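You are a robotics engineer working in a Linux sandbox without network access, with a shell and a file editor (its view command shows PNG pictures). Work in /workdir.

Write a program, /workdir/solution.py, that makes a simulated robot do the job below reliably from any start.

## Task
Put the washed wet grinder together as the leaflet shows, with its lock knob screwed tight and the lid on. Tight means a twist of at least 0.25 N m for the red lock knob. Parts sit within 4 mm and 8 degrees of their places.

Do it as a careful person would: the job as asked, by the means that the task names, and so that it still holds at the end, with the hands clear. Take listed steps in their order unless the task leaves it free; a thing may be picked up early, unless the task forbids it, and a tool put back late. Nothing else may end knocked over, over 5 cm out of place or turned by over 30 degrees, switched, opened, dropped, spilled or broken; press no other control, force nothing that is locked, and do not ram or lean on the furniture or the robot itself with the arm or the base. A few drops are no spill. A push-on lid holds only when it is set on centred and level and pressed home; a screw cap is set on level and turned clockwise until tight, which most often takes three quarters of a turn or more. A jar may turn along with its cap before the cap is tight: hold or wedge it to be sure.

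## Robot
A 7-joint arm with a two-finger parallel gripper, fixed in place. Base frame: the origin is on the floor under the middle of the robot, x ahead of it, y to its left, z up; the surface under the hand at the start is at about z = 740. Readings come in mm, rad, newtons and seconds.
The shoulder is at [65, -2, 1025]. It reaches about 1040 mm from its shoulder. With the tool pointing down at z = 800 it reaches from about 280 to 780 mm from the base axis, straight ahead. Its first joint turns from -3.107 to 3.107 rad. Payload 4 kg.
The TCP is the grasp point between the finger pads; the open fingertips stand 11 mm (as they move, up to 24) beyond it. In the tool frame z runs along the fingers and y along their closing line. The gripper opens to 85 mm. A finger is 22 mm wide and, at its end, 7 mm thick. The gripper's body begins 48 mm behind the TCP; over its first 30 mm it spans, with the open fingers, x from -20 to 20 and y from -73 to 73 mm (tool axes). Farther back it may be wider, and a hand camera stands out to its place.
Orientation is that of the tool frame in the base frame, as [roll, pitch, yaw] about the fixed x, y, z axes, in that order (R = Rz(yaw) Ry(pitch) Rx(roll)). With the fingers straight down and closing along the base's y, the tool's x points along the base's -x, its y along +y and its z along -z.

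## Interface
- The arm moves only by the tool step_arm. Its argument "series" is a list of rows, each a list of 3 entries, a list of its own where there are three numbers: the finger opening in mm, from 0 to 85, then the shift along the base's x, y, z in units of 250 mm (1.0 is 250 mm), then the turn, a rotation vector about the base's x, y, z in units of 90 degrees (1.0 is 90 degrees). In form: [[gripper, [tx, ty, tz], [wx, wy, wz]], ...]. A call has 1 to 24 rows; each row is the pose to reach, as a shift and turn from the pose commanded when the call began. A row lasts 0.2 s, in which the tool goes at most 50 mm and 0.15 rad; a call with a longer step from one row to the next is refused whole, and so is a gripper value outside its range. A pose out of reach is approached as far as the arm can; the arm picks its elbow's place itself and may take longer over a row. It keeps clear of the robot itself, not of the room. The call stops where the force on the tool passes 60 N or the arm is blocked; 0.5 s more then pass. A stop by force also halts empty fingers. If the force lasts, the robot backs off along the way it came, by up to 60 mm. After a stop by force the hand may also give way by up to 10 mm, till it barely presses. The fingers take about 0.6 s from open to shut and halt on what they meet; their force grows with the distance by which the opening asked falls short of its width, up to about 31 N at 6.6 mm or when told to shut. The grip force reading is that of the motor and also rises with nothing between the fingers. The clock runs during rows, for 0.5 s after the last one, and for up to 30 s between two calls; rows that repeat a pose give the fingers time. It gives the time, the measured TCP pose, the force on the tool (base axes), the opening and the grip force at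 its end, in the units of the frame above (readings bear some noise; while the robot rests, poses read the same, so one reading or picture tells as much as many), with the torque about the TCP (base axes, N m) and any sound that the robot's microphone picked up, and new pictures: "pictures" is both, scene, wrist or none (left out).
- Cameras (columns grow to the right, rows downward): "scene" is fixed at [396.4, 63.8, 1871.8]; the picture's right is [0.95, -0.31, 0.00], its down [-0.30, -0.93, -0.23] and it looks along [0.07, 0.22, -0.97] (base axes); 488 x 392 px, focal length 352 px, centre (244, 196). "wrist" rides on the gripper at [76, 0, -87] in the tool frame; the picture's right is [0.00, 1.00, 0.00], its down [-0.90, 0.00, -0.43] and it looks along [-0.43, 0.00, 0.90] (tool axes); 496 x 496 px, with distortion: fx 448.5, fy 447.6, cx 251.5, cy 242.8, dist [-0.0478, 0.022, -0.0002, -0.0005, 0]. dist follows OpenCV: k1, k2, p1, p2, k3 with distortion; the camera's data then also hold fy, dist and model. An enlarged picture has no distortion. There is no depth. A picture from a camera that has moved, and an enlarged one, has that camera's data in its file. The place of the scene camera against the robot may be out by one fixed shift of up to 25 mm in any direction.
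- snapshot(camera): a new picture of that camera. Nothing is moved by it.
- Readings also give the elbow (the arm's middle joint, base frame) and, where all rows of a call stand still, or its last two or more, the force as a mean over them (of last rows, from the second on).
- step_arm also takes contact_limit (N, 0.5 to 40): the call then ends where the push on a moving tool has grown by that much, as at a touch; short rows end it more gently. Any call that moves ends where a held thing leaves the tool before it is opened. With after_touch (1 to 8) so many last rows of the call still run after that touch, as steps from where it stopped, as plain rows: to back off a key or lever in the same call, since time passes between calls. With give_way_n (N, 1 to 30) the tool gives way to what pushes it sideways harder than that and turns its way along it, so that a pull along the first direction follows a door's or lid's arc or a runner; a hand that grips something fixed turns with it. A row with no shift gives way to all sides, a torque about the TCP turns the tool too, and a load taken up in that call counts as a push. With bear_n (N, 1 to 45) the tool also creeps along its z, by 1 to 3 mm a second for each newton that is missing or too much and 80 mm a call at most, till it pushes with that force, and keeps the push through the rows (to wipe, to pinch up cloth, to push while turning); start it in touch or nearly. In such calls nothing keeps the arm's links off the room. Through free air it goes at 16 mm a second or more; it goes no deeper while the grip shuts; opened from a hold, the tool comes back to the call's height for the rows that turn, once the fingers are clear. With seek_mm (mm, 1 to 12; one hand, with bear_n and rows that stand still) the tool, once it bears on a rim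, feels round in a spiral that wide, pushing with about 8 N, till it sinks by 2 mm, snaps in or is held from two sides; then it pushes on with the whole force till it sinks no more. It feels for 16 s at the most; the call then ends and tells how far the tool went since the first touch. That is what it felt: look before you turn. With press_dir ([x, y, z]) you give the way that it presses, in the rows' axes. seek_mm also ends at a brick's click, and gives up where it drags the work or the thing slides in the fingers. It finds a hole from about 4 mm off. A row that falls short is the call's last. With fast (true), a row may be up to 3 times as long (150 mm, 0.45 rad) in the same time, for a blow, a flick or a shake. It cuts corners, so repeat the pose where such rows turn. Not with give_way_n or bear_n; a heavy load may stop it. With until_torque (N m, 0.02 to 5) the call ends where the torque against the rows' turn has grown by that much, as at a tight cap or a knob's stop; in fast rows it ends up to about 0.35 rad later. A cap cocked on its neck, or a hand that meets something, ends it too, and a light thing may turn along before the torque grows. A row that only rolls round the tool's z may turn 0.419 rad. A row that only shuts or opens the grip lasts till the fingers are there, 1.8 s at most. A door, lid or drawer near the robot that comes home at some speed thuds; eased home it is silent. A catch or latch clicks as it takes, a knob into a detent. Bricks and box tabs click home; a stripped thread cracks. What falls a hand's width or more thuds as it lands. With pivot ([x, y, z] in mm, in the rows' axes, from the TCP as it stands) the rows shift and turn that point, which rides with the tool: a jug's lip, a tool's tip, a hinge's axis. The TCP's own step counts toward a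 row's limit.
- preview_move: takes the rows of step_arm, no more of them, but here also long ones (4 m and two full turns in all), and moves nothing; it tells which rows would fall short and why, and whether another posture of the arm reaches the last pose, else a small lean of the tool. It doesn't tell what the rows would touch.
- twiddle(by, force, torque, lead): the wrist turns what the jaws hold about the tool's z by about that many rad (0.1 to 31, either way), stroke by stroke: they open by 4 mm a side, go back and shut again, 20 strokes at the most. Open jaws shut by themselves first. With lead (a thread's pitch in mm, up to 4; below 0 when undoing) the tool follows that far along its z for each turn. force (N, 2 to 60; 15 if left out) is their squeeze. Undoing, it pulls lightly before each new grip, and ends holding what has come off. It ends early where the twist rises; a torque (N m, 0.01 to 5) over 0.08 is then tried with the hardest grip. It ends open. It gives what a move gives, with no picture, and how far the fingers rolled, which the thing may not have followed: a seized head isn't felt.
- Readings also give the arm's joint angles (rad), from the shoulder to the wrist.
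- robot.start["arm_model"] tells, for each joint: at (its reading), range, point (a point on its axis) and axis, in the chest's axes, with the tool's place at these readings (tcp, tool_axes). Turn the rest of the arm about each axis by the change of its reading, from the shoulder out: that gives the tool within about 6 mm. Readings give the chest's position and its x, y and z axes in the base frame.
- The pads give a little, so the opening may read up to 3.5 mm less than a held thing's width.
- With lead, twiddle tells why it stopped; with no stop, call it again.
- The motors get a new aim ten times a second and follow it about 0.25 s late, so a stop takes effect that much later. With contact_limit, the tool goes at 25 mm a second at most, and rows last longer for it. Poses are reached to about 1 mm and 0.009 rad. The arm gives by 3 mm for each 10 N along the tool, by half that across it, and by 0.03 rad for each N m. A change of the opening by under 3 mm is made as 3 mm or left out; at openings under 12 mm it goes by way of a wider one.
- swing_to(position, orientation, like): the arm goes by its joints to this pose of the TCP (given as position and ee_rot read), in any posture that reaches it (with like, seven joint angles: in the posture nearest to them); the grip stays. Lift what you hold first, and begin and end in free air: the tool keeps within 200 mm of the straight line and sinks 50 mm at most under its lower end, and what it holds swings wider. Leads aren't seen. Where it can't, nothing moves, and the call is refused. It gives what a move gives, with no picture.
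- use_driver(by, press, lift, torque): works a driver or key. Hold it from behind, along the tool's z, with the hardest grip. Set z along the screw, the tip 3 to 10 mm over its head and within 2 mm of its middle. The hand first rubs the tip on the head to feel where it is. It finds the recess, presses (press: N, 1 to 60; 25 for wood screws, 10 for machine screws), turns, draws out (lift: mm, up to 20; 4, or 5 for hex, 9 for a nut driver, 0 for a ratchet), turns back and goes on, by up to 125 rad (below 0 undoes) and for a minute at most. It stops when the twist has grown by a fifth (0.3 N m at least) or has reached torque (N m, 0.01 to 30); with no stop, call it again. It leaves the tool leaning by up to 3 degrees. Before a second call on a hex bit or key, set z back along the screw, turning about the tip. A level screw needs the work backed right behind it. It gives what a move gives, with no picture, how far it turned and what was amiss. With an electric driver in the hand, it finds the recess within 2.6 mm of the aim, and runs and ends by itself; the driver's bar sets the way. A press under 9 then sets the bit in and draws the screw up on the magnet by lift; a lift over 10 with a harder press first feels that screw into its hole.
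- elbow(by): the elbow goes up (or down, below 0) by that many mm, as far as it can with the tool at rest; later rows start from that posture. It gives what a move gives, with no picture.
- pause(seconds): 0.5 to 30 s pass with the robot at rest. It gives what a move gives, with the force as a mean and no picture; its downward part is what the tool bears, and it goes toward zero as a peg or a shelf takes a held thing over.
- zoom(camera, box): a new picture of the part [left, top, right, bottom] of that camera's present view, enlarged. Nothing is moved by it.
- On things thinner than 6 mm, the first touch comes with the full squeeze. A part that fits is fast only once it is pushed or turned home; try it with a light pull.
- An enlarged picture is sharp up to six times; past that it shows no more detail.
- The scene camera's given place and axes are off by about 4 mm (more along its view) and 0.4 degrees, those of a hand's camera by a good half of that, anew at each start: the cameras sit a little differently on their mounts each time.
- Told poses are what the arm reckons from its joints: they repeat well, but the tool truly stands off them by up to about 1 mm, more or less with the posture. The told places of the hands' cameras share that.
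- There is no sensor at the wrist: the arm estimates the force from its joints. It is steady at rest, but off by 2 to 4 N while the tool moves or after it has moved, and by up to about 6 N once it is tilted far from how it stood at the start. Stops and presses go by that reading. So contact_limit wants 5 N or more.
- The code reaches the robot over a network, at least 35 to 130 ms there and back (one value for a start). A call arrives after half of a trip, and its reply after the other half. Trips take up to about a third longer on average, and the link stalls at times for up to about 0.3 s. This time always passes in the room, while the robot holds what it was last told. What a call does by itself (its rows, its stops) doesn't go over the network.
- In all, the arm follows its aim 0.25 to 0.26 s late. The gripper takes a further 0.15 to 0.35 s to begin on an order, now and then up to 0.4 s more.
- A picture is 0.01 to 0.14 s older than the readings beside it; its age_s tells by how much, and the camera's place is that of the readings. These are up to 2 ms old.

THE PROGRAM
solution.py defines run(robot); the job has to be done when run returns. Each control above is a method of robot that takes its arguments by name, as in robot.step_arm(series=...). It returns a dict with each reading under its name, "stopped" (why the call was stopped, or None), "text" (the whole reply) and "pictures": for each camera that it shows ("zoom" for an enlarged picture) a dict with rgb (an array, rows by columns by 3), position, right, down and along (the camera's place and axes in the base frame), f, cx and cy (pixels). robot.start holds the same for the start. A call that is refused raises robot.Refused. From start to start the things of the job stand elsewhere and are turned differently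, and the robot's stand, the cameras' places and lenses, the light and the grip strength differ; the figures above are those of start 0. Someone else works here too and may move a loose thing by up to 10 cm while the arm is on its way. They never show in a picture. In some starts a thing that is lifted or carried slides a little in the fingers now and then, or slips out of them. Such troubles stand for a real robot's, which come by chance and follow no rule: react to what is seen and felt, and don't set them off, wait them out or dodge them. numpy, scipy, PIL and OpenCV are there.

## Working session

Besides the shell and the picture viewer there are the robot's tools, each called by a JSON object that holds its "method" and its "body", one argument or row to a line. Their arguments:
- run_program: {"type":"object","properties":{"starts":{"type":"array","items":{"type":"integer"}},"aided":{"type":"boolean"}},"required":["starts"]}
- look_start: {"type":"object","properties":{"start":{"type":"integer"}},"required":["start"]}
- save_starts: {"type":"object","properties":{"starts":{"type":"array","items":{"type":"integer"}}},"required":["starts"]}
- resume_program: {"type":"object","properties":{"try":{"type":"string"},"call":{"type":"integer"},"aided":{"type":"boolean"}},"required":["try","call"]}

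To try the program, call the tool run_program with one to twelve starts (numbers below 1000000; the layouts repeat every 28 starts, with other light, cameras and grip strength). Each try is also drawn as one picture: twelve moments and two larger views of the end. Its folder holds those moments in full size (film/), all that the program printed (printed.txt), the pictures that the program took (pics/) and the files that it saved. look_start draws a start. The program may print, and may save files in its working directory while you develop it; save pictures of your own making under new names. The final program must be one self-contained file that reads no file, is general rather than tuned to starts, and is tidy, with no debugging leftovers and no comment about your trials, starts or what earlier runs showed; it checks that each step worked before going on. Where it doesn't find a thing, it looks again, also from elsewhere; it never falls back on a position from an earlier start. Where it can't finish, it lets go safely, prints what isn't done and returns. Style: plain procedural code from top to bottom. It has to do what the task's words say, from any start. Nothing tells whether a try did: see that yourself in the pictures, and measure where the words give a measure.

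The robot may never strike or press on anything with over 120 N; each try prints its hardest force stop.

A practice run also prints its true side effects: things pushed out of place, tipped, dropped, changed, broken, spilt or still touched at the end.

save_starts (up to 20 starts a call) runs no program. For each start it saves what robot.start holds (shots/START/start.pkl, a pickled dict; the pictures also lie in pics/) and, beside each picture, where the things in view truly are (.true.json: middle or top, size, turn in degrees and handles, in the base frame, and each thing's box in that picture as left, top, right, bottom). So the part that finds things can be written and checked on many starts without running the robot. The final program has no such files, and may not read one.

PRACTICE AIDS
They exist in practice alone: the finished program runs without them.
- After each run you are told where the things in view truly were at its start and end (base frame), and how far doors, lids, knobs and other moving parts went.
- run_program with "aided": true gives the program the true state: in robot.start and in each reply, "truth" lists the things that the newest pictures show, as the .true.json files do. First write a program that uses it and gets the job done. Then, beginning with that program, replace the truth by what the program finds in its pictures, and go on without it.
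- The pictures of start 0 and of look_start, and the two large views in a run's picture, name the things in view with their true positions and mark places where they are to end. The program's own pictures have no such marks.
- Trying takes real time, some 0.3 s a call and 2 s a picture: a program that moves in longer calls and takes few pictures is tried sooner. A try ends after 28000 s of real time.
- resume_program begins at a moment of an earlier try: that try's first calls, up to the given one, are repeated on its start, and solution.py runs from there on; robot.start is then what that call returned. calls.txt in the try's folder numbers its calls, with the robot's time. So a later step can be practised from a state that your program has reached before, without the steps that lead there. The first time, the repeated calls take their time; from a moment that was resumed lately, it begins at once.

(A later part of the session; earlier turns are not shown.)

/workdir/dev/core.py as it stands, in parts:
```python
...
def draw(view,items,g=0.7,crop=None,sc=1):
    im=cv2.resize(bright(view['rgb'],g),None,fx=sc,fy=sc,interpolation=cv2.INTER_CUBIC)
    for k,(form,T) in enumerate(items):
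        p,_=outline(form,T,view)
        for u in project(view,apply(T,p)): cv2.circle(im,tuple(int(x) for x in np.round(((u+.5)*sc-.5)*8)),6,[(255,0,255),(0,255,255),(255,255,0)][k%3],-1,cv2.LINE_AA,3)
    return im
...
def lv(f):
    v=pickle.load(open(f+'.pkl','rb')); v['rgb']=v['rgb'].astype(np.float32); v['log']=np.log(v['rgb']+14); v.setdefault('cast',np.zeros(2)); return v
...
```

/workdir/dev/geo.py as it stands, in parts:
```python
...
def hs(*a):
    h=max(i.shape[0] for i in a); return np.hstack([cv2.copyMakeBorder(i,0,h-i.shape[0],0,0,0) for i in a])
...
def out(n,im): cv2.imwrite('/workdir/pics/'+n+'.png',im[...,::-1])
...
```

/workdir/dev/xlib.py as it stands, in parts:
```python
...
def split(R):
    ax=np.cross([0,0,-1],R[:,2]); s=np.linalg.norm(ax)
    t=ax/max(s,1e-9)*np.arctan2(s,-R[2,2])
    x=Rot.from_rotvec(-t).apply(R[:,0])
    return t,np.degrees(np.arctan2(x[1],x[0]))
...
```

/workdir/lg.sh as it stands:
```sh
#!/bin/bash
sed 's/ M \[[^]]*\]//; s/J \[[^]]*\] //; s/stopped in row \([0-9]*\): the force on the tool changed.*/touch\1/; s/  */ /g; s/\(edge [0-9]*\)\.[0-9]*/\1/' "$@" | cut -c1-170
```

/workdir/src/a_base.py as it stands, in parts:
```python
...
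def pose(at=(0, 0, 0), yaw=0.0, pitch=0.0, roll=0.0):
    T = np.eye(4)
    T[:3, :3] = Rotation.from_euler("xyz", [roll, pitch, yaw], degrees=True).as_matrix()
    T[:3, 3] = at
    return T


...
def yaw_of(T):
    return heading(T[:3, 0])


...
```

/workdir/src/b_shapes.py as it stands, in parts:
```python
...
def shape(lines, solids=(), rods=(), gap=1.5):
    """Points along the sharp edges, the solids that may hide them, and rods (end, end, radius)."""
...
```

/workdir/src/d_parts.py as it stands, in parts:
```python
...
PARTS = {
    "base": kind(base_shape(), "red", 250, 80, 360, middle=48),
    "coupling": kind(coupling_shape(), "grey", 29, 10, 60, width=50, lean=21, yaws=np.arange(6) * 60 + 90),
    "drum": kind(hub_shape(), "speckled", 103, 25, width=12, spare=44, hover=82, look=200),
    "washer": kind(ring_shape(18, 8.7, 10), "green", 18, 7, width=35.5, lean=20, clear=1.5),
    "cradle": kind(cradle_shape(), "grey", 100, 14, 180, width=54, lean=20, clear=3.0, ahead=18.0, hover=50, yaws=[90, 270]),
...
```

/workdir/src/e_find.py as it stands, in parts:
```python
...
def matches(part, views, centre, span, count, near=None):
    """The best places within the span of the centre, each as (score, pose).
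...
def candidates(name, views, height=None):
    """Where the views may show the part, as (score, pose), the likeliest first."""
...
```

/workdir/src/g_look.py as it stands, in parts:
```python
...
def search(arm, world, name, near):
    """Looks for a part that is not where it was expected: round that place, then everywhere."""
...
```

{"method": "run_program", "body": {
  "starts": [107,9],
  "aided": true
}}

```text
start 107: the program ran to its end; ended at 843 s after 421 calls; force stops 0; side effects: none; picture: runs/025_start107/film.png
truly, at the start (base frame, mm): grinder base middle [377.0, 447.0, 859.0], turned -53.0 degrees; black drive coupling middle [495.0, 120.0, 751.0], turned -45.0 degrees; grinder drum middle [69.0, 657.0, 806.0], turned -50.0 degrees; green washer middle [544.0, 71.0, 749.0], turned -45.0 degrees; roller cradle middle [760.0, 286.0, 761.0], turned -45.0 degrees; black sleeve middle [552.0, 184.0, 754.0], turned -45.0 degrees; coil spring middle [598.0, 138.0, 755.0], turned -45.0 degrees; brass collar middle [725.0, 53.0, 748.0], turned -45.0 degrees; clear drum lid middle [256.0, 814.0, 783.0], turned -50.0 degrees; roller stone middle [637.0, 241.0, 784.0], turned -45.0 degrees; orange wiper middle [605.0, 40.0, 777.0], turned -45.0 degrees; roller stone middle [722.0, 156.0, 784.0], turned -45.0 degrees; orange wiper middle [655.0, -10.0, 777.0], turned -45.0 degrees; red lock knob middle [801.0, 132.0, 756.0], turned -45.0 degrees; blue tray middle [682.0, 166.0, 762.0], turned -45.0 degrees
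truly, at the end (base frame, mm): grinder base middle [377.0, 447.0, 859.0], turned -53.0 degrees; grinder drum middle [348.0, 486.0, 889.0], turned -111.0 degrees; green washer middle [349.0, 485.0, 878.0], turned -15.0 degrees; roller cradle middle [348.0, 485.0, 900.0], turned -50.0 degrees; black sleeve middle [348.0, 485.0, 927.0], turned -119.0 degrees; clear drum lid middle [349.0, 486.0, 985.0], turned -70.0 degrees; roller stone middle [313.0, 525.0, 894.0], turned 130.0 degrees; orange wiper middle [405.0, 534.0, 891.0], turned -50.0 degrees; roller stone middle [383.0, 444.0, 894.0], turned -51.0 degrees; orange wiper middle [291.0, 437.0, 891.0], turned 130.0 degrees; red lock knob middle [348.0, 486.0, 980.0], turned 19.0 degrees; grinder leaflet middle [658.0, 679.0, 873.0], turned -42.0 degrees

start 9: the program ran to its end; ended at 157 s after 87 calls; force stops 0; side effects: grinder drum is still touched; picture: runs/025_start9/film.png
truly, at the start (base frame, mm): grinder base middle [360.0, 417.0, 859.0], turned -62.0 degrees; black drive coupling middle [495.0, 120.0, 751.0], turned -45.0 degrees; grinder drum middle [52.0, 641.0, 806.0], turned -45.0 degrees; green washer middle [544.0, 71.0, 749.0], turned -45.0 degrees; roller cradle middle [760.0, 286.0, 761.0], turned -45.0 degrees; black sleeve middle [552.0, 184.0, 754.0], turned -45.0 degrees; coil spring middle [598.0, 138.0, 755.0], turned -45.0 degrees; brass collar middle [725.0, 53.0, 748.0], turned -45.0 degrees; clear drum lid middle [223.0, 814.0, 783.0], turned -45.0 degrees; roller stone middle [637.0, 241.0, 784.0], turned -45.0 degrees; orange wiper middle [605.0, 40.0, 777.0], turned -45.0 degrees; roller stone middle [722.0, 156.0, 784.0], turned -45.0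 degrees; orange wiper middle [655.0, -10.0, 777.0], turned -45.0 degrees; red lock knob middle [801.0, 132.0, 756.0], turned -45.0 degrees
truly, at the end (base frame, mm): grinder base middle [360.0, 417.0, 859.0], turned -62.0 degrees; black drive coupling middle [338.0, 461.0, 833.0], turned -63.0 degrees; grinder drum middle [51.0, 633.0, 810.0], turned -47.0 degrees; green washer middle [544.0, 71.0, 749.0], turned -45.0 degrees; roller cradle middle [760.0, 286.0, 761.0], turned -45.0 degrees; black sleeve middle [552.0, 184.0, 754.0], turned -45.0 degrees; coil spring middle [598.0, 138.0, 755.0], turned -45.0 degrees; brass collar middle [725.0, 53.0, 748.0], turned -45.0 degrees; clear drum lid middle [223.0, 814.0, 783.0], turned -45.0 degrees; roller stone middle [637.0, 241.0, 784.0], turned -45.0 degrees; orange wiper middle [605.0, 40.0, 777.0], turned -45.0 degrees; roller stone middle [722.0, 156.0, 784.0], turned -45.0 degrees; orange wiper middle [655.0, -10.0, 777.0], turned -45.0 degrees; red lock knob middle [801.0, 132.0, 756.0], turned -45.0 degrees; blue tray middle [137.0, 727.0, 746.0], turned -45.0 degrees
The drum, attempt 1: the fingers did not close on it.
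The drum, attempt 2: the fingers did not close on it.
The drum, attempt 3: the fingers did not close on it.
The drum, attempt 4: the fingers did not close on it.
Not finished: the drum could not be put in.
```

```bash
cd /workdir && ./lg.sh runs/025_start107/log.txt | sed -n '/== drum/,/== washer/p'; ./lg.sh runs/025_start107/log.txt | sed -n '/== knob/,$p'; echo; ./lg.sh runs/025_start9/log.txt | sed -n '/== drum/,$p' | head -24
```

```text
== drum 85.8
 cand drum [ 68. 657.9 743.9] -0 1.57 -0.00
 fit 15 [ 68.9 657.8 744. ] yaw -50.3 tilt 0.1 share 0.96 moved [ 0.7 0.6 0.1 -0. 0. -0. ]
 shut t106 [15.3, 566.0, 822.4] F [-0.8, -1.8, 2.5] g 10.5 26.3 j3/7 [-53. 15.] 
 shaft 16 [347.6 486. 978.2] share 0.76
 fit 18 [499.3 465.5 994.6] yaw -112.5 tilt 0.1 share 0.52 moved [ 1.8 2.9 0. 0.2 0.2 -0. ]
 fit 18 [501.7 466.7 994.6] yaw -112.6 tilt 1.9 share 0.79 moved [-0.3 4.7 0.1 1.5 -1. -0. ]
SLID [-0.3 4.7 0.1 1.5 -1. -0. ]
TRUE drum ([498.0, 468.0, 1061.0], -112.0, 2)
 over [347.9 486.4 985.8] 0.4 t123 [238.2, 489.9, 1065.7] F [1.4, 0.6, -16.5] g 5.9 27.5 j3/7 [-55. -7.] 
TRUE drum ([345.0, 486.0, 1053.0], -112.0, 2)
 past [347.2 485.6 958. ] 0.4 t127 [237.5, 489.1, 1037.9] F [0.8, 1.3, -15.3] g 5.9 27.2 j3/7 [-55. -9.] 
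TRUE drum ([344.0, 485.0, 1025.0], -112.0, 2)
 CAUGHT 868 [-1 1] [-0.9 0.9] z 866.9 [3.0, -0.5, -15.1]
 past [348.8 484.1 862.7] 0.7 t138 [238.5, 488.9, 941.7] F [3.1, 0.2, -15.1] g 5.9 27.8 j3/7 [-52. -15.] 
TRUE drum ([345.0, 484.0, 930.0], -112.0, 3)
TRUE drum ([345.0, 484.0, 922.0], -113.0, 3)
 low 855.6 t139 [238.8, 489.3, 934.6] F [3.6, 0.7, -17.8] g 5.9 27.7 j3/7 [-51. -16.] touch3
 KEY 0.2 [-0.8, -1.6, 7.5]
TRUE drum ([348.0, 486.0, 889.0], -111.0, 0)
 fit 20 [346.6 486.8 826.3] yaw -52.5 tilt 1.7 share 0.74 moved [-1.4 -0.3 0.1 -0.2 1.8 -0. ]
 fit 20 [345.3 487.4 826.8] yaw -52.6 tilt 3.6 share 0.74 moved [-2.6 -1. 0.6 -1.3 3.4 0. ]
CHECK drum True share 0.74 [-1.4 -0.3 0.1 -0.2 1.8 -0. ] colour 0.51
TRUE drum ([348.0, 486.0, 889.0], -111.0, 0)
== washer 160.1
== knob 572.2
 cand knob [801.6 132.5 744.1] 15 1.85 -0.01
 fit 87 [802.1 132.5 743.9] yaw 15.0 tilt 0.1 share 0.97 moved [ 0.5 -0.1 -0. 0. -0.1 0. ]
 shut t587 [800.8, 131.4, 776.0] F [0.0, 0.6, 1.9] g 43.5 29.3 j3/7 [-30. -2.] 
 shaft 88 [347.5 485.9 978. ] share 0.58
 fit 90 [300.3 485.3 992.6] yaw 37.1 tilt 0.2 share 0.93 moved [-0. 0.3 -0. 0. -0. -0.1]
 fit 90 [300.3 485.3 992.6] yaw 37.1 tilt 0.1 share 0.93 moved [-0. 0.3 -0. 0.1 -0.1 -0.1]
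 low 974.9 t604 [346.9, 485.2, 1007.1] F [0.1, 3.3, 7.6] g 43.5 28.5 j3/7 [-40. -41.] 
TRUE knob ([348.0, 486.0, 987.0], -23.0, 0)
 twiddle t676 [348.2, 485.5, 1004.1] F [-1.4, 1.8, 0.9] g 64.8 0.0 j3/7 [ 18. -155.] 16.057
 twiddle t750 [348.0, 486.0, 999.6] F [1.5, 1.7, 0.5] g 64.0 0.0 j3/7 [ 23. -163.] 16.232
 twiddle t789 [347.8, 486.0, 998.2] F [0.0, 0.9, -0.3] g 64.8 0.0 j3/7 [-18. 5.] the twist at the wrist rose to the torque asked for 4.328
 twiddle t803 [348.0, 486.5, 997.9] F [-0.6, 1.8, 0.8] g 64.0 0.0 j3/7 [-24. 26.] the twist at the wrist rose to the torque asked for 0.017
 fit 92 [347.7 486.1 966.3] yaw -41.1 tilt 0.9 share 0.73 moved [-0.1 0.3 -0.6 -0.1 -0.8 11.5]
 fit 92 [347.1 487. 967.3] yaw -41.4 tilt 0.1 share 0.71 moved [-1.2 0.4 0.3 0.1 0.1 11.1]
CHECK knob True share 0.73 [-0.1 0.3 -0.6 -0.1 -0.8 11.5] colour 0.76
TRUE knob ([348.0, 486.0, 980.0], 19.0, 0)
== lid 806.6
 cand lid [256.1 813.9 743.8] -0 2.04 -0.00
 fit 94 [256. 813.9 743.5] yaw -0.0 tilt 0.1 share 0.99 moved [-0.1 0. -0.2 -0.1 0. 0. ]
 shut t821 [254.7, 809.0, 831.0] F [-0.1, 0.0, 1.8] g 35.6 28.5 j3/7 [-14. -5.] 
 fit 95 [ 349. 488.3 1000.3] yaw -16.9 tilt 0.3 share 0.58 moved [ 0.2 2.3 0.1 -0.3 0.1 -0. ]
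 fit 95 [347.8 485.9 995.6] yaw -16.9 tilt 2.6 share 0.98 moved [-0.3 -0.3 -4.5 -2.6 0.5 0. ]
SLID [-0.3 -0.3 -4.5 -2.6 0.5 0. ]
 low 945.6 t836 [343.8, 478.2, 1037.2] F [-0.4, 2.3, 4.3] g 34.3 28.7 j3/7 [-17. -8.] 
 fit 97 [348.9 483.9 944.4] yaw -52.5 tilt 1.6 share 0.89 moved [ 2.4 -0. -0.6 -0.7 -1.4 0. ]
 fit 97 [350.1 483. 944.5] yaw -52.5 tilt 2.6 share 0.86 moved [ 3.9 0.3 -0.5 -0.4 -2.5 0. ]
CHECK lid True share 0.89 [ 2.4 -0. -0.6 -0.7 -1.4 0. ] colour 0.90
TRUE lid ([349.0, 486.0, 985.0], -70.0, 0)

== drum 84.2
 cand drum [ 52.2 640.8 744. ] -0 1.45 -0.03
 fit 15 [ 52.9 641.2 743.9] yaw -44.8 tilt 0.0 share 0.93 moved [ 0.2 0.8 -0.1 -0. 0. 0. ]
 shut t104 [-0.3, 544.7, 822.3] F [-0.9, -5.9, 4.3] g 4.8 36.1 j3/7 [-36. 24.] 
MISHAP the fingers did not close on it t104 [-0.3, 544.7, 822.3] F [-0.9, -5.9, 4.3] g 4.8 36.1 j3/7 [-36. 24.] 
TRUE drum ([52.0, 637.0, 811.0], -46.0, 3)
 cand drum [ 53.5 638.1 744. ] -0 1.49 -0.03
 fit 17 [ 54.2 638.7 743.8] yaw -44.8 tilt 0.1 share 0.93 moved [ 0.1 0.8 -0.1 -0.1 0. 0. ]
 shut t122 [0.7, 543.0, 823.4] F [-1.9, -1.6, 1.8] g 5.6 36.7 j3/7 [-36. 23.] 
MISHAP the fingers did not close on it t122 [0.7, 543.0, 823.4] F [-1.9, -1.6, 1.8] g 5.6 36.7 j3/7 [-36. 23.] 
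TRUE drum ([52.0, 636.0, 810.0], -46.0, 2)
 cand drum [ 52.5 637.2 744.1] -0 1.50 -0.01
 fit 19 [ 54.3 636.9 743.9] yaw -44.8 tilt 0.1 share 0.93 moved [ 1.4 1.1 -0.1 -0.1 0. 0. ]
 shut t139 [-0.3, 541.5, 822.8] F [-2.1, -4.3, 4.0] g 5.6 36.9 j3/7 [-36. 22.] 
MISHAP the fingers did not close on it t139 [-0.3, 541.5, 822.8] F [-2.1, -4.3, 4.0] g 5.6 36.9 j3/7 [-36. 22.] 
TRUE drum ([51.0, 634.0, 811.0], -47.0, 2)
 cand drum [ 52.1 635.6 744.1] -0 1.49 -0.02
 fit 21 [ 52.7 635.9 743.9] yaw -44.8 tilt 0.1 share 0.95 moved [ 0.2 0.6 -0.2 -0.1 0. 0. ]
 shut t157 [0.0, 540.2, 822.7] F [-3.6, -0.3, 1.4] g 5.6 36.8 j3/7 [-37. 22.] 
MISHAP the fingers did not close on it t157 [0.0, 540.2, 822.7] F [-3.6, -0.3, 1.4] g 5.6 36.8 j3/7 [-37. 22.] 
TRUE drum ([51.0, 633.0, 810.0], -47.0, 2)
UNFINISHED the drum could not be put in
```

```bash
cd /workdir && for p in coupling drum washer cradle stone wiper sleeve spring collar knob lid; do echo -n "$p: "; grep -h "CHECK $p" runs/021_*/log.txt runs/025_*/log.txt | python -c "
import sys,re,numpy as np
o=[]
for l in sys.stdin:
    m=re.search(r'share ([\d.]+) \[(.*)\]',l); v=np.array(m.group(2).split(),float); c=re.search('colour ([\d.]+)',l)
    o.append('%s%s/%.0f/%.0f/%.0f%s'%('' if 'True' in l else '!',m.group(1)[1:],np.hypot(*v[:2]),v[2],np.hypot(*v[3:5]),'c'+c.group(1) if c else ''))
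print(' '.join(o))"; done 2>/dev/null; grep -c . runs/025_start107/calls.txt; grep -H "SLID\|MOVED\|CAUGHT" runs/025_start107/log.txt | cut -c1-140
```

```text
coupling: .85/1/-1/1c0.84 .76/1/-1/1c0.86 .82/0/-3/1c0.88 .84/1/-1/1c0.85 .86/1/-1/0c0.85 .79/1/-1/1c0.87 .84/1/-0/1c0.86 .77/1/-0/1c0.89 .82/1/-0/2c0.82 .81/0/3/1c0.78 .86/1/-2/1c0.88 .86/1/-0/1c0.83 .82/0/-1/2c0.79 .71/1/-1/3c0.83
drum: .83/2/0/1c0.44 .77/2/1/2c0.44 .78/2/1/1c0.48 .84/2/0/1c0.51 .81/2/1/2c0.47 .84/1/-0/0c0.42 .76/0/1/1c0.45 .74/1/0/2c0.51
washer: .89/0/-1/0c0.78 .85/1/1/0c0.77 .88/1/0/1c0.78 .78/1/-1/1c0.78 .86/0/1/1c0.78 .88/1/-1/0c0.77 .87/0/1/0c0.78 .87/1/0/0c0.78
cradle: .79/1/0/0c1.00 .73/1/3/0c1.00 .77/1/1/1c1.00 .70/1/1/1c1.00 .80/1/2/0c1.00 .74/1/1/0c0.99 .81/0/1/0c0.99 .79/1/2/0c0.95
stone: .65/2/-0/0c0.89 .60/2/0/1c0.90 .56/1/-1/2c0.87 .76/1/-0/0c0.88 .76/2/-1/0c0.90 .73/2/-0/0c0.90 .70/1/0/0c0.89 .70/1/-0/0c0.90 .60/1/-0/2c0.86 .73/1/-0/0c0.88 .65/3/-1/0c0.88 .75/0/-0/0c0.88 .70/2/-0/0c0.88 .69/1/-1/1c0.88 .72/2/-1/0c0.91 .68/2/-0/0c0.91
wiper: .42/3/-1/1c0.58 .61/1/-1/3c0.68 .33/3/-1/1c0.63 .60/1/-0/5c0.72 .37/1/-1/1c0.57 .54/1/-1/3c0.62 .38/3/-1/0c0.58 .59/1/-0/3c0.69 .34/1/-1/2c0.60 .56/1/-1/2c0.71 .32/2/-1/1c0.42 .60/1/-1/3c0.73 .43/3/-2/1c0.61 .60/2/-1/3c0.74 .47/1/-3/4c0.75 .59/1/-1/3c0.88
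sleeve: .69/1/1/0c1.00 .82/1/2/0c1.00 .85/1/0/0c1.00 .70/1/0/0c1.00 .74/0/1/2c1.00 .85/1/-0/0c1.00 .84/1/0/0c1.00 .86/1/1/0c0.96
spring: .81/1/-0/2c1.00 .73/2/-0/1c1.00 .80/2/0/1c1.00 .82/2/-0/1c1.00 .81/2/-1/1c1.00 .81/1/0/0c1.00 .82/1/-0/0c0.99 .79/2/-0/2c0.97
collar: .94/1/-0/0c0.77 .94/1/0/1c0.63 .93/1/0/0c0.77 .94/1/0/0c0.81 .94/1/1/0c0.82 .94/1/-0/0c0.65 .94/0/1/0c0.78 .94/1/0/1c0.78
knob: .69/2/-1/0c0.84 .65/1/-1/1c0.84 .68/1/-0/0c0.90 .83/1/-0/1c0.82 .76/0/-2/1c0.90 .68/1/-1/1c0.85 .73/0/-1/1c0.76
lid: .72/0/-2/1c0.96 .78/2/-1/2c0.90 .75/0/-2/1c0.97 .87/1/0/0c0.98 .78/2/-2/2c0.87 .84/2/-1/1c0.96 .89/2/-1/2c0.90
421
runs/025_start107/log.txt:SLID [-0.3  4.7  0.1  1.5 -1.  -0. ]
runs/025_start107/log.txt:  CAUGHT 868 [-1  1] [-0.9  0.9] z 866.9 [3.0, -0.5, -15.1]
runs/025_start107/log.txt:  CAUGHT 915 [1 1] [0.8 0.9] z 918.0 [-4.1, -1.7, 0.0]
runs/025_start107/log.txt:MOVED wiper [593.4  27.2] None
runs/025_start107/log.txt:  CAUGHT 978 [ 1 -1] [ 0.6 -0.7] z 978.6 [-1.4, -1.1, 2.8]
runs/025_start107/log.txt:  CAUGHT 978 [ 0 -1] [ 0.6 -0.7] z 978.5 [-0.1, 0.5, 1.8]
runs/025_start107/log.txt:SLID [-0.3 -0.3 -4.5 -2.6  0.5  0. ]
```

```bash
cd /workdir && cat src/b_shapes.py src/c_fit.py
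```

```text
# ---------------------------------------------------------------- shapes

def circle(radius, z, n=48):
    a = np.linspace(0, 2 * np.pi, n + 1)
    return np.c_[radius * np.cos(a), radius * np.sin(a), np.full(n + 1, float(z))]


def rectangle(x0, x1, y0, y1, z):
    return np.array([[x0, y0, z], [x1, y0, z], [x1, y1, z], [x0, y1, z], [x0, y0, z]], float)


def rounded(x0, x1, y0, y1, radius, z):
    arc = circle(radius, z, 24)
    centres = [(x1 - radius, y1 - radius), (x0 + radius, y1 - radius),
               (x0 + radius, y0 + radius), (x1 - radius, y0 + radius)]
    line = np.vstack([arc[6 * k:6 * k + 7] + [x, y, 0] for k, (x, y) in enumerate(centres)])
    return np.vstack([line, line[:1]])


def prism(line, z0, z1):
    """The convex solid over a closed anticlockwise line, as rows [n, d] with n.p <= d inside."""
    along = np.diff(line[:, :2], axis=0)
    keep = np.linalg.norm(along, axis=1) > 1e-6
    n = np.c_[along[keep, 1], -along[keep, 0]] / np.linalg.norm(along[keep], axis=1)[:, None]
    sides = np.c_[n, np.zeros(len(n)), (n * line[:-1][keep, :2]).sum(1)]
    return np.vstack([sides, [[0, 0, 1, z1], [0, 0, -1, -z0]]])


def block(x0, x1, y0, y1, z0, z1):
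    return prism(rectangle(x0, x1, y0, y1, 0), z0, z1)


def cylinder(radius, z0, z1):
    return prism(circle(radius, 0, 20), z0, z1)


def placed(T, solid):
    return solid * [1, 1, 1, -1] @ inv(T) * [1, 1, 1, -1]


def block_edges(x0, x1, y0, y1, z0, z1):
    low, high = rectangle(x0, x1, y0, y1, z0), rectangle(x0, x1, y0, y1, z1)
    return [low, high] + [np.array([a, b]) for a, b in zip(low[:4], high[:4])]


def shape(lines, solids=(), rods=(), gap=1.5):
    """Points along the sharp edges, the solids that may hide them, and rods (end, end, radius)."""
    points, tangents = [], []
    for line in map(np.asarray, lines):
        way = np.r_[0, np.cumsum(np.linalg.norm(np.diff(line, axis=0), axis=1))]
        n = max(2, int(way[-1] / gap))
        s = (np.arange(n) + 0.5) * way[-1] / n
        at = lambda s: np.stack([np.interp(s, way, c) for c in line.T], 1)
        along = at(s + gap / 3) - at(s - gap / 3)
        points.append(at(s))
        tangents.append(along / np.linalg.norm(along, axis=1)[:, None])
    return dict(points=np.vstack(points), tangents=np.vstack(tangents), solids=list(solids), rods=list(rods), gap=gap)


def fingertip(opening):
    """How far the fingertips stand beyond the TCP."""
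    return np.sqrt(58.5 ** 2 - (opening / 2 - 5.5) ** 2) - 34.3


def finger_solids(opening):
    h, tip = opening / 2, fingertip(opening)
    solids = [block(-21, 21, -75, 75, -100, -47)]
    for side in (pose(), pose(yaw=180)):
        solids += [placed(side, block(-12, 12, h - 0.6, h + 7.5, tip - 38.5, tip + 0.6)),
                   placed(side, block(-9, 9, h, h + 14, tip - 40, tip - 5)),
                   placed(side, block(-16, 16, h, h + 33, -60, tip - 36))]
    return solids


def finger_shape(opening):
    tip = fingertip(opening)
    lines = []
    for side in (-1, 1):
        y = side * (opening / 2 + np.array([0, 1.55, 6.55]))
        lines += [[(11, v, tip - 36), (11, v, tip - 6)] for v in y]
        lines += [[(11, y[0], tip - 37.5), (11, y[2], tip - 37.5)],
                  [(-11, y[0], tip - 20), (-11, y[0], tip - 6)],
                  [(-5.5, y[0], tip), (5.5, y[0], tip)],
                  [(10.3, y[0], tip - 2.45), (10.3, y[2], tip - 2.45)]]
    return shape(lines, gap=0.8)


def ring_shape(outer, inner, height):
    return shape([circle(outer, height), circle(inner, height), circle(outer, 0)],
                 [cylinder(outer, 0, height)], [(0 * EZ, height * EZ, outer)])


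def spring_shape():
    wall = [placed(pose(yaw=yaw), block(6.4, 8.7, -2.4, 2.4, 0, 20.8)) for yaw in range(0, 360, 30)]
    return shape([circle(8.9, 21), circle(7.1, 21)], wall, [(2 * EZ, 20 * EZ, 9.0)], 1.0)


def coupling_shape():
    hexagon = lambda flats, z: apply(pose(yaw=30), circle(flats / np.sqrt(3), z, 6))
    return shape([hexagon(49.6, 14.7), hexagon(50, 0.5), circle(9.0, 14.8)], [prism(hexagon(49.4, 0), 0, 14.7)], gap=2)


def hub_shape():
    """The drum's hub; its granite floor stands for the drum as a whole."""
    return shape([circle(17.8, 44.8), circle(8.7, 45)], [cylinder(102, 24, 25)], gap=1.2)


def wall_shape():
    """The drum as it is seen from a grip on its rim."""
    return shape([circle(107, 0.5, 180), circle(103.3, 125, 180)], [cylinder(106.5, 1, 123)], [(5 * EZ, 120 * EZ, 107.0)], 2)


def cradle_shape():
    lines = [rectangle(-17.7, 17.7, -17.7, 17.7, 34), rectangle(-6.2, 6.2, -5.2, 5.2, 34)]
    solids = [block(-17.7, 17.7, -17.7, 17.7, 0, 34)]
    for side in (pose(), pose(yaw=180)):
        own = [rectangle(-4.4, 4.4, 54, 62.8, 16), [(-12, 49, 16), (-12, 68.6, 16), (12, 68.6, 16), (12, 49, 16)]]
        for s in (-1, 1):
            own += [[(s * 13, 48.6, 16), (s * 84, 48.6, 16)], [(s * 28, 42.8, 16), (s * 78, 42.8, 16)]]
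            own += [[(x, s * 42, 17), (x, s * 15, 24), (x, s * 9, 24)] for x in (25.6, 80.4, 87.6)]
        lines += [apply(side, line) for line in own]
        solids += [placed(side, b) for b in (block(-85, 85, 42.8, 48.6, 0, 16), block(-12, 12, 48, 68.6, 0, 16),
                                             block(18, 25.6, -45, 45, 0, 16), block(18, 25.6, -15, 15, 0, 24),
                                             block(80.4, 87.6, -45, 45, 0, 16), block(80.4, 87.6, -15, 15, 0, 24))]
    return shape(lines, solids, gap=2.5)


def stone_shape():
    """Its frame lies in the middle of the axle, which runs along x."""
    lying = pose(pitch=90)
    lines = [apply(lying, circle(r, side * z)) for r, z in ((12, 25.2), (5, 34)) for side in (-1, 1)]
    rods = [(-21 * EX, 21 * EX, 40.0), (26 * EX, 33 * EX, 5.0), (-26 * EX, -33 * EX, 5.0)]
    return shape(lines, [placed(lying, cylinder(39.5, -25, 25))], rods, 1.5)


def wiper_shape():
    """Its frame lies where the peg leaves the head; the blade hangs on the side of +x."""
    head, blade = (-7.5, 41.5, -3.8, 3.8, 3, 27.7), (15.3, 41.5, -3, 3, -37.7, 3)
    return shape(block_edges(*head) + block_edges(*blade), [block(*head), block(*blade)], gap=2)


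def knob_shape():
    def star(z):
        line = circle(1, z, 96)
        line[:, :2] *= (21.7 - 1.3 * np.cos(6 * np.linspace(0, 2 * np.pi, 97)))[:, None]
        return line
    return shape([star(25), star(11.5)], [cylinder(21.7, 11.5, 25)])


def lid_shape():
    """The clear lid is known by its red handle."""
    return shape([circle(17.7, 77), circle(18, 67)], [cylinder(17.7, 67, 77)], [(68 * EZ, 76 * EZ, 18.0)])


def base_shape():
    """Its frame lies on the table under the shaft, with the motor's housing on the side of +x."""
    vents = [rectangle(143.5, 188.5, 13 * k - 1.9, 13 * k + 1.9, 165) for k in range(-4, 5)]
    top = rounded(-121, 217, -118.5, 118.5, 56, 85)
    return shape([top] + vents, [prism(top, 25, 85), prism(rounded(124, 208, -103, 103, 38, 0), 80, 165)], gap=7)


def shaft_shape():
    """The upper part of the shaft, in the base's frame."""
    return shape([circle(2.6, TIP), circle(3.9, TIP - 18)], [cylinder(3.9, 100, TIP - 2)],
                 [((TIP - 18) * EZ, (TIP - 2.5) * EZ, 3.85), ((TIP - 40) * EZ, (TIP - 19) * EZ, 4.0)], 0.7)


# ---------------------------------------------------------------- fitting shapes to pictures

def make_view(picture, correction=None, opening=None):
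    """A picture with its camera's pose; for the wrist camera also the pose of the tool."""
    camera = np.eye(4)
    axes = np.stack([picture[k] for k in ("right", "down", "along")], 1)
    camera[:3, :3] = Rotation.from_matrix(axes).as_matrix()
    camera[:3, 3] = picture["position"]
    rgb = picture["rgb"].astype(np.float32)
    view = dict(camera=camera, rgb=rgb, log=np.log(rgb + 14), hiders=[], cast=np.zeros(2),
                focal=np.array([picture["f"], picture.get("fy", picture["f"])]),
                centre=np.array([picture["cx"], picture["cy"]]) - 0.5,
                dist=picture.get("dist", np.zeros(5)))
    if correction is not None:
        view["tool"] = camera @ inv(CAMERA_IN_TOOL)
        view["camera"] = camera @ correction
        view["hiders"] = [placed(view["tool"], s) for s in finger_solids(opening)]
    return view


def project(view, points):
    local = apply(inv(view["camera"]), points)
    depth = np.maximum(local[..., 2], 1e-3)
    x, y = local[..., 0] / depth, local[..., 1] / depth
    k1, k2, p1, p2, k3 = view["dist"]
    r2 = np.minimum(x * x + y * y, 1.5)
    gain = 1 + r2 * (k1 + r2 * (k2 + r2 * k3))
    bent = np.stack([x * gain + 2 * p1 * x * y + p2 * (r2 + 2 * x * x),
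                     y * gain + 2 * p2 * x * y + p1 * (r2 + 2 * y * y)], -1)
    return bent * view["focal"] + view["centre"]


def in_picture(view, pixels, margin=2):
    h, w = view["rgb"].shape[:2]
    return ((pixels >= margin) & (pixels <= np.array([w, h]) - 1 - margin)).all(-1)


def sample(image, pixels):
    pixels = np.clip(pixels, -9, 9999).astype(np.float32)
    return cv2.remap(image, pixels[..., 0], pixels[..., 1], cv2.INTER_LINEAR, borderMode=cv2.BORDER_REPLICATE)


def hidden(points, eye, solids):
    """Which of the points a solid hides from the eye."""
    out = np.zeros(len(points), bool)
    for solid in solids:
        room = solid[:, 3] - 0.12 - points @ solid[:, :3].T
        rate = (eye - points) @ solid[:, :3].T
        t = room / np.where(np.abs(rate) < 1e-9, 1e-9, rate)
        enter = np.maximum(np.where(rate < -1e-9, t, 0).max(1), 0)
        leave = np.minimum(np.where(rate >= -1e-9, t, 1).min(1), 1)
        out |= leave > enter
    return out


def outline(form, T, view):
    """The shape's edge points that the view shows, with their tangents, in the shape's frame."""
    eye = apply(inv(T), view["camera"][:3, 3])
    points, tangents = [form["points"]], [form["tangents"]]
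    for a, b, radius in form["rods"]:
        length = np.linalg.norm(b - a)
        axis = (b - a) / length
        out = eye - a - axis * ((eye - a) @ axis)
        far = np.linalg.norm(out)
        if far > 1.3 * radius:
            c = radius / far
            n = max(2, int(length / form["gap"]))
            line = a + np.outer((np.arange(n) + 0.5) / n, b - a)
            for side in (-1, 1):
                points.append(line + radius / far * (c * out + side * np.sqrt(1 - c * c) * np.cross(axis, out)))
                tangents.append(np.tile(axis, (n, 1)))
    points, tangents = np.vstack(points), np.vstack(tangents)
    world = apply(T, points)
    seen = in_picture(view, project(view, world), 4) & ~hidden(points, eye, form["solids"])
    seen &= ~hidden(world, view["camera"][:3, 3], view["hiders"])
    return points[seen], tangents[seen]


def edge_profiles(form, T, view, reach, blur):
    """For each visible edge point: how strong an edge the picture has at each distance across it."""
    points, tangents = outline(form, T, view)
    if len(points) < 6:
        return None
    world = apply(T, points)
    pixels = project(view, world)
    along = project(view, apply(T, points + 0.1 * tangents)) - pixels
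    along /= np.linalg.norm(along, axis=1)[:, None] + 1e-12
    across = along[:, ::-1] * [-1, 1]
    pixel = np.median(apply(inv(view["camera"]), world)[:, 2]) / view["focal"][0]
    blur = max(0.9, blur / pixel)
    n = int(reach / pixel + 3 * blur + 2)
    offsets = np.arange(-n, n + 1.0)
    line = pixels[:, None] + offsets[None, :, None] * across[:, None]
    spread = max(1.5, min(5.0, 0.5 * form["gap"] / pixel))
    profile = np.mean([sample(view["log"], line + s * spread * along[:, None]) for s in np.linspace(-1, 1, 5)], 0)
    x = np.arange(-int(3 * blur), int(3 * blur) + 1)
    kernel = x * np.exp(-0.5 * (x / blur) ** 2)
    contrast = np.linalg.norm(cv2.filter2D(profile, -1, (kernel / kernel[x > 0].sum())[None]), axis=2)
    contrast *= in_picture(view, line, 1)
    rates = [((project(view, apply(T @ nudge(0.01 * e), points)) - pixels) * across).sum(1) for e in np.eye(6)]
    return dict(contrast=contrast, offsets=offsets * pixel, rates=np.stack(rates, 1) * pixel / 0.01, pixel=pixel)


def nearest_edges(found, reach):
    """The distance to the most likely edge at each point, and a weight between 0 and 1."""
    c, offsets = found["contrast"], found["offsets"]
    peak = (c[:, 1:-1] >= c[:, :-2]) & (c[:, 1:-1] > c[:, 2:])
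    strength = c[:, 1:-1] ** 2 / (c[:, 1:-1] ** 2 + 0.1 ** 2) * peak
    liking = (strength + 0.4 * np.minimum(c[:, 1:-1], 1) * peak) * np.exp(-0.5 * (offsets[1:-1] / reach) ** 2)
    rows, k = np.arange(len(c)), liking.argmax(1)
    a, b, d = c[rows, k], c[rows, k + 1], c[rows, k + 2]
    fine = np.clip(0.5 * (a - d) / np.minimum(a - 2 * b + d, -1e-9), -0.5, 0.5)
    return offsets[k + 1] + fine * found["pixel"], strength[rows, k]


def best_step(form, T, views, spans):
    """Tries a grid of steps within the spans and gives the one that lays the most points on edges."""
    found = [edge_profiles(form, T, v, 1, 0.1) for v in views]
    if not any(found):
        return np.zeros(6)
    travel = np.asarray(spans) * np.sqrt(np.mean(np.vstack([f["rates"] for f in found if f]) ** 2, 0))
    coarse = 0.3
    while np.prod(2 * np.ceil(travel / coarse) + 1) > 6000:
        coarse *= 1.15
    axes = [np.linspace(-s, s, 2 * int(np.ceil(t / coarse)) + 1) for s, t in zip(spans, travel)]
    steps = np.stack(np.meshgrid(*axes), -1).reshape(-1, 6)
    total = np.zeros(len(steps))
    for view in views:
        f = edge_profiles(form, T, view, 1.6 * np.linalg.norm(travel), 0.4 * coarse)
        if f:
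            strength = f["contrast"] / (f["contrast"] + 0.15)
            k = np.round((steps @ f["rates"].T - f["offsets"][0]) / f["pixel"]).astype(int)
            total += strength[np.arange(len(strength)), np.clip(k, 0, strength.shape[1] - 1)].sum(1)
    return steps[np.argmax(total)]


def fit(form, T, views, doubt, spans=None, reach=1.2):
    """Moves the shape onto the pictures' edges; doubt says how unsure each of the six numbers of T is.

    Gives the pose and the share of the shape's visible edge that the pictures bear out.
    """
    start, share = T, 0.0
    if spans is not None:
        T = T @ nudge(best_step(form, T, views, spans))
    stiffness = np.diag(1 / np.maximum(doubt, 1e-3) ** 2)
    for width in reach * np.array([1, 0.7, 0.5, 0.35, 0.25, 0.25]):
        rates, errors, weights, widths = [], [], [], []
        for view in views:
            f = edge_profiles(form, T, view, 2.5 * width, 0.2 * width)
            if f:
                near = max(width, 1.2 * f["pixel"])
                error, weight = nearest_edges(f, near)
                rates.append(f["rates"])
                errors.append(error)
                weights.append(weight)
                widths.append(np.full(len(error), near))
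        if not rates:
            return T, 0.0
        rates, errors, weights, widths = np.vstack(rates), *map(np.concatenate, (errors, weights, widths))
        step, gone = np.zeros(6), step_of(inv(start) @ T)
        for _ in range(4):
            agree = weights / (1 + ((errors - rates @ step) / (0.7 * widths)) ** 2) ** 2
            weighted = rates.T * agree / (1.5 * widths) ** 2
            step = np.linalg.solve(weighted @ rates + stiffness, weighted @ errors - stiffness @ gone)
        T = T @ nudge(step)
        share = np.mean(weights * (np.abs(errors - rates @ step) < 1.2 * widths))
    return T, share


def calibrate(views, opening):
    """The correction to the wrist camera's told place that puts the fingers where they are seen."""
    for view in views:
        view["hiders"] = []
    tool = views[0]["tool"]
    seen, share = fit(finger_shape(opening), tool, views, [3, 3, 3, 0.1, 0.1, 0.1], [5, 5, 5, 0, 0, 0], 0.8)
    return inv(CAMERA_IN_TOOL) @ inv(seen) @ tool @ CAMERA_IN_TOOL, share
```

```bash
cd /workdir && ./lg.sh runs/025_start107/log.txt | sed -n '/== wiper/,/== sleeve/p' | grep -v "TRUE\|low" | head -24; cat dev/core.py
```

```text
== wiper 334.2
 cand wiper [667.3 2.6 781.7] -135 1.83 -0.53
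MOVED wiper [593.4 27.2] None
SEARCH wiper [593.4 27.2 781.9]
 cand wiper [642.5 -21.9 781.9] 44 1.97 -0.53
 cand wiper [593.3 27.5 781.8] 45 1.93 -0.00
 cand wiper [642.5 -21.9 782. ] 44 1.89 -0.53
 cand wiper [667.4 2.2 781.7] -135 1.88 -0.54
 cand wiper [593.4 27.8 781.2] 45 1.82 -0.00
 fit 53 [593.2 27.8 782. ] yaw 45.1 tilt 0.0 share 0.92 moved [-0.1 0.1 0.1 0. 0. 0.1]
 shut t380 [598.5, 33.3, 815.0] F [0.7, 0.3, 2.5] g 8.1 28.8 j3/7 [-35. 17.] 
 fit 54 [ 380.7 529.5 1006. ] yaw 40.3 tilt 0.3 share 0.86 moved [ 0.3 0.3 -0. -0.3 0.2 -0.2]
 fit 54 [ 380.9 529.4 1004.3] yaw 40.5 tilt 0.4 share 0.82 moved [ 0.3 0.1 -1.7 -0.4 0.6 0. ]
 fit 55 [348.3 486.5 883.8] yaw -49.9 tilt 0.3 share 0.65 moved [ 0.9 0.3 -0. -0.1 0.1 -0.2]
 fit 57 [390.6 522.9 897.4] yaw 36.9 tilt 1.0 share 0.33 moved [-2.6 0.6 -0. -0.5 -0.9 -3.3]
 fit 57 [392.4 523.6 894.6] yaw 40.3 tilt 3.8 share 0.47 moved [-0.8 -0.1 -2.7 -0.4 3.9 0.2]
CHECK wiper True share 0.47 [-0.8 -0.1 -2.7 -0.4 3.9 0.2] colour 0.75
== wiper 405.7
 cand wiper [642.3 -22.2 781.7] 46 1.70 -0.01
 cand wiper [642.3 -22.2 781.8] 46 1.57 -0.01
 fit 60 [642.5 -21.7 782. ] yaw 44.8 tilt 0.0 share 0.96 moved [ 0.4 0.2 0.1 0. -0. -1. ]
 shut t431 [648.5, -16.0, 815.8] F [0.9, 0.4, 1.6] g 8.1 29.1 j3/7 [ -5. -136.] 
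 fit 61 [ 315.3 442.3 1004.7] yaw -139.6 tilt 0.5 share 0.91 moved [ 0.1 0.1 0. -0.1 0. 0. ]
 fit 61 [ 315.9 442.6 1005.4] yaw -139.4 tilt 0.5 share 0.93 moved [-0.5 0.2 0.7 0.3 0.6 0.3]
import pickle, sys, os, glob
for _f in sorted(glob.glob('/workdir/src/[a-e]_*.py')): exec(compile(open(_f).read(),_f,'exec'))
np.set_printoptions(precision=2,suppress=True,linewidth=160)
from geo import load, hs, vs, out, bright, grid
def draw(view,items,g=0.7,crop=None,sc=1):
    im=cv2.resize(bright(view['rgb'],g),None,fx=sc,fy=sc,interpolation=cv2.INTER_CUBIC)
    for k,(form,T) in enumerate(items):
        p,_=outline(form,T,view)
        for u in project(view,apply(T,p)): cv2.circle(im,tuple(int(x) for x in np.round(((u+.5)*sc-.5)*8)),6,[(255,0,255),(0,255,255),(255,255,0)][k%3],-1,cv2.LINE_AA,3)
    return im
def orth(view,o,ex,ey,w,h,s,g=0.7,step=5):
    a,b=np.meshgrid((np.arange(int(w*s))+.5)/s-w/2,h/2-(np.arange(int(h*s))+.5)/s)
    X=np.array(o)+a[...,None]*np.array(ex)+b[...,None]*np.array(ey)
    return grid(bright(sample(view['rgb'],project(view,X)),g),s,step)
def lv(f):
    v=pickle.load(open(f+'.pkl','rb')); v['rgb']=v['rgb'].astype(np.float32); v['log']=np.log(v['rgb']+14); v.setdefault('cast',np.zeros(2)); return v
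def rays(view,u):
    K=np.array([[view['focal'][0],0,view['centre'][0]],[0,view['focal'][1],view['centre'][1]],[0,0,1]])
    n=cv2.undistortPoints(np.atleast_2d(u).astype(float)[:,None],K,np.array(view['dist'],float))[:,0]
    return np.c_[n,np.ones(len(n))]@view['camera'][:3,:3].T
def onz(view,u,z):
    d=rays(view,u); c=view['camera'][:3,3]; return c+d*((z-c[2])/d[:,2])[:,None]
```

```bash
cd /workdir/dev && cat > t12.py <<'E'
from core import *
V=[lv('../runs/025_start107/v%03d'%k) for k in (46,47,48,49)]
for v in V: print(v['rgb'].shape, v['camera'][:3,3], v['cast'])
T=pose((593.3,27.6,782),45)
ims=[]
for v in V:
    ims.append(draw(v,[(PARTS['wiper']['form'],T)],1)[:496,:496] if v['rgb'].shape[0]>=496 else np.zeros((496,496,3),np.uint8))
out(hs(ims[:3]) if True else None)
E
python t12.py; sed -n '/def hs/,/def grid/p' geo.py | head -20
```

```text
(496, 496, 3) [ 299.81  615.69 1111.38] [0.03 0.02]
(496, 496, 3) [ 604.36  136.41 1048.77] [0.03 0.02]
(496, 496, 3) [ 705.56   37.51 1048.07] [0.03 0.02]
(496, 496, 3) [ 605.15  -42.43 1189.43] [0.03 0.02]
def hs(*a):
    h=max(i.shape[0] for i in a); return np.hstack([cv2.copyMakeBorder(i,0,h-i.shape[0],0,0,0) for i in a])
def vs(*a):
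    h=max(i.shape[1] for i in a); return np.vstack([cv2.copyMakeBorder(i,0,0,0,h-i.shape[1],0) for i in a])
def out(n,im): cv2.imwrite('/workdir/pics/'+n+'.png',im[...,::-1])
def bright(im,g=0.6): return ((im/255.)**g*255).astype(np.uint8)Traceback (most recent call last):
  File "/workdir/dev/t12.py", line 8, in <module>
    out(hs(ims[:3]) if True else None)
        ~~^^^^^^^^^
  File "/workdir/dev/geo.py", line 41, in hs
    h=max(i.shape[0] for i in a); return np.hstack([cv2.copyMakeBorder(i,0,h-i.shape[0],0,0,0) for i in a])
  File "/workdir/dev/geo.py", line 41, in <genexpr>
    h=max(i.shape[0] for i in a); return np.hstack([cv2.copyMakeBorder(i,0,h-i.shape[0],0,0,0) for i in a])
          ^^^^^^^
AttributeError: 'list' object has no attribute 'shape'
```

```bash
cd /workdir/dev && cat > t12.py <<'E'
from core import *
V=[lv('../runs/025_start107/v%03d'%k) for k in (47,48)]
T=pose((593.3,27.6,782),45)
out('a',hs(*[draw(v,[(PARTS['wiper']['form'],T)],1) for v in V]))
for s,C in candidates('wiper',V,782): print(round(s,2),C[:3,3],round(yaw_of(C)))
for v in V:
    eye, along = v["camera"][:3, 3], v["camera"][:3, 2]; d=(782-eye[2])/along[2]
    print([(round(s,2),C[:2,3].round(),round(yaw_of(C))) for s,C in matches(PARTS['wiper'],[v],eye+d*along,.65*d,6)])
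E
python t12.py
```

```text
1.83 [667.35   2.66 781.76] -135
0.85 [635.92 -51.6  781.87] 69
0.81 [507.68  24.13 782.02] 135
0.8 [507.69  24.13 782.02] 135
0.68 [462.92  75.56 782.01] 131
0.41 [ 626.74 -108.5   782.03] -45
0.35 [ 684.37 -165.05  782.01] 136
[(0.48, array([433.,  93.]), 138), (0.44, array([610., -87.]), 132), (0.43, array([400., 126.]), -48), (0.43, array([593.,  21.]), 42), (0.42, array([560., -34.]), 138), (0.4, array([498.,  28.]), 138)]
[(0.64, array([648., -16.]), 42), (0.53, array([500.,  24.]), 132), (0.48, array([ 683., -159.]), -42), (0.47, array([ 638., -114.]), -42), (0.46, array([468.,  56.]), -42), (0.44, array([ 715., -191.]), 132)]
```

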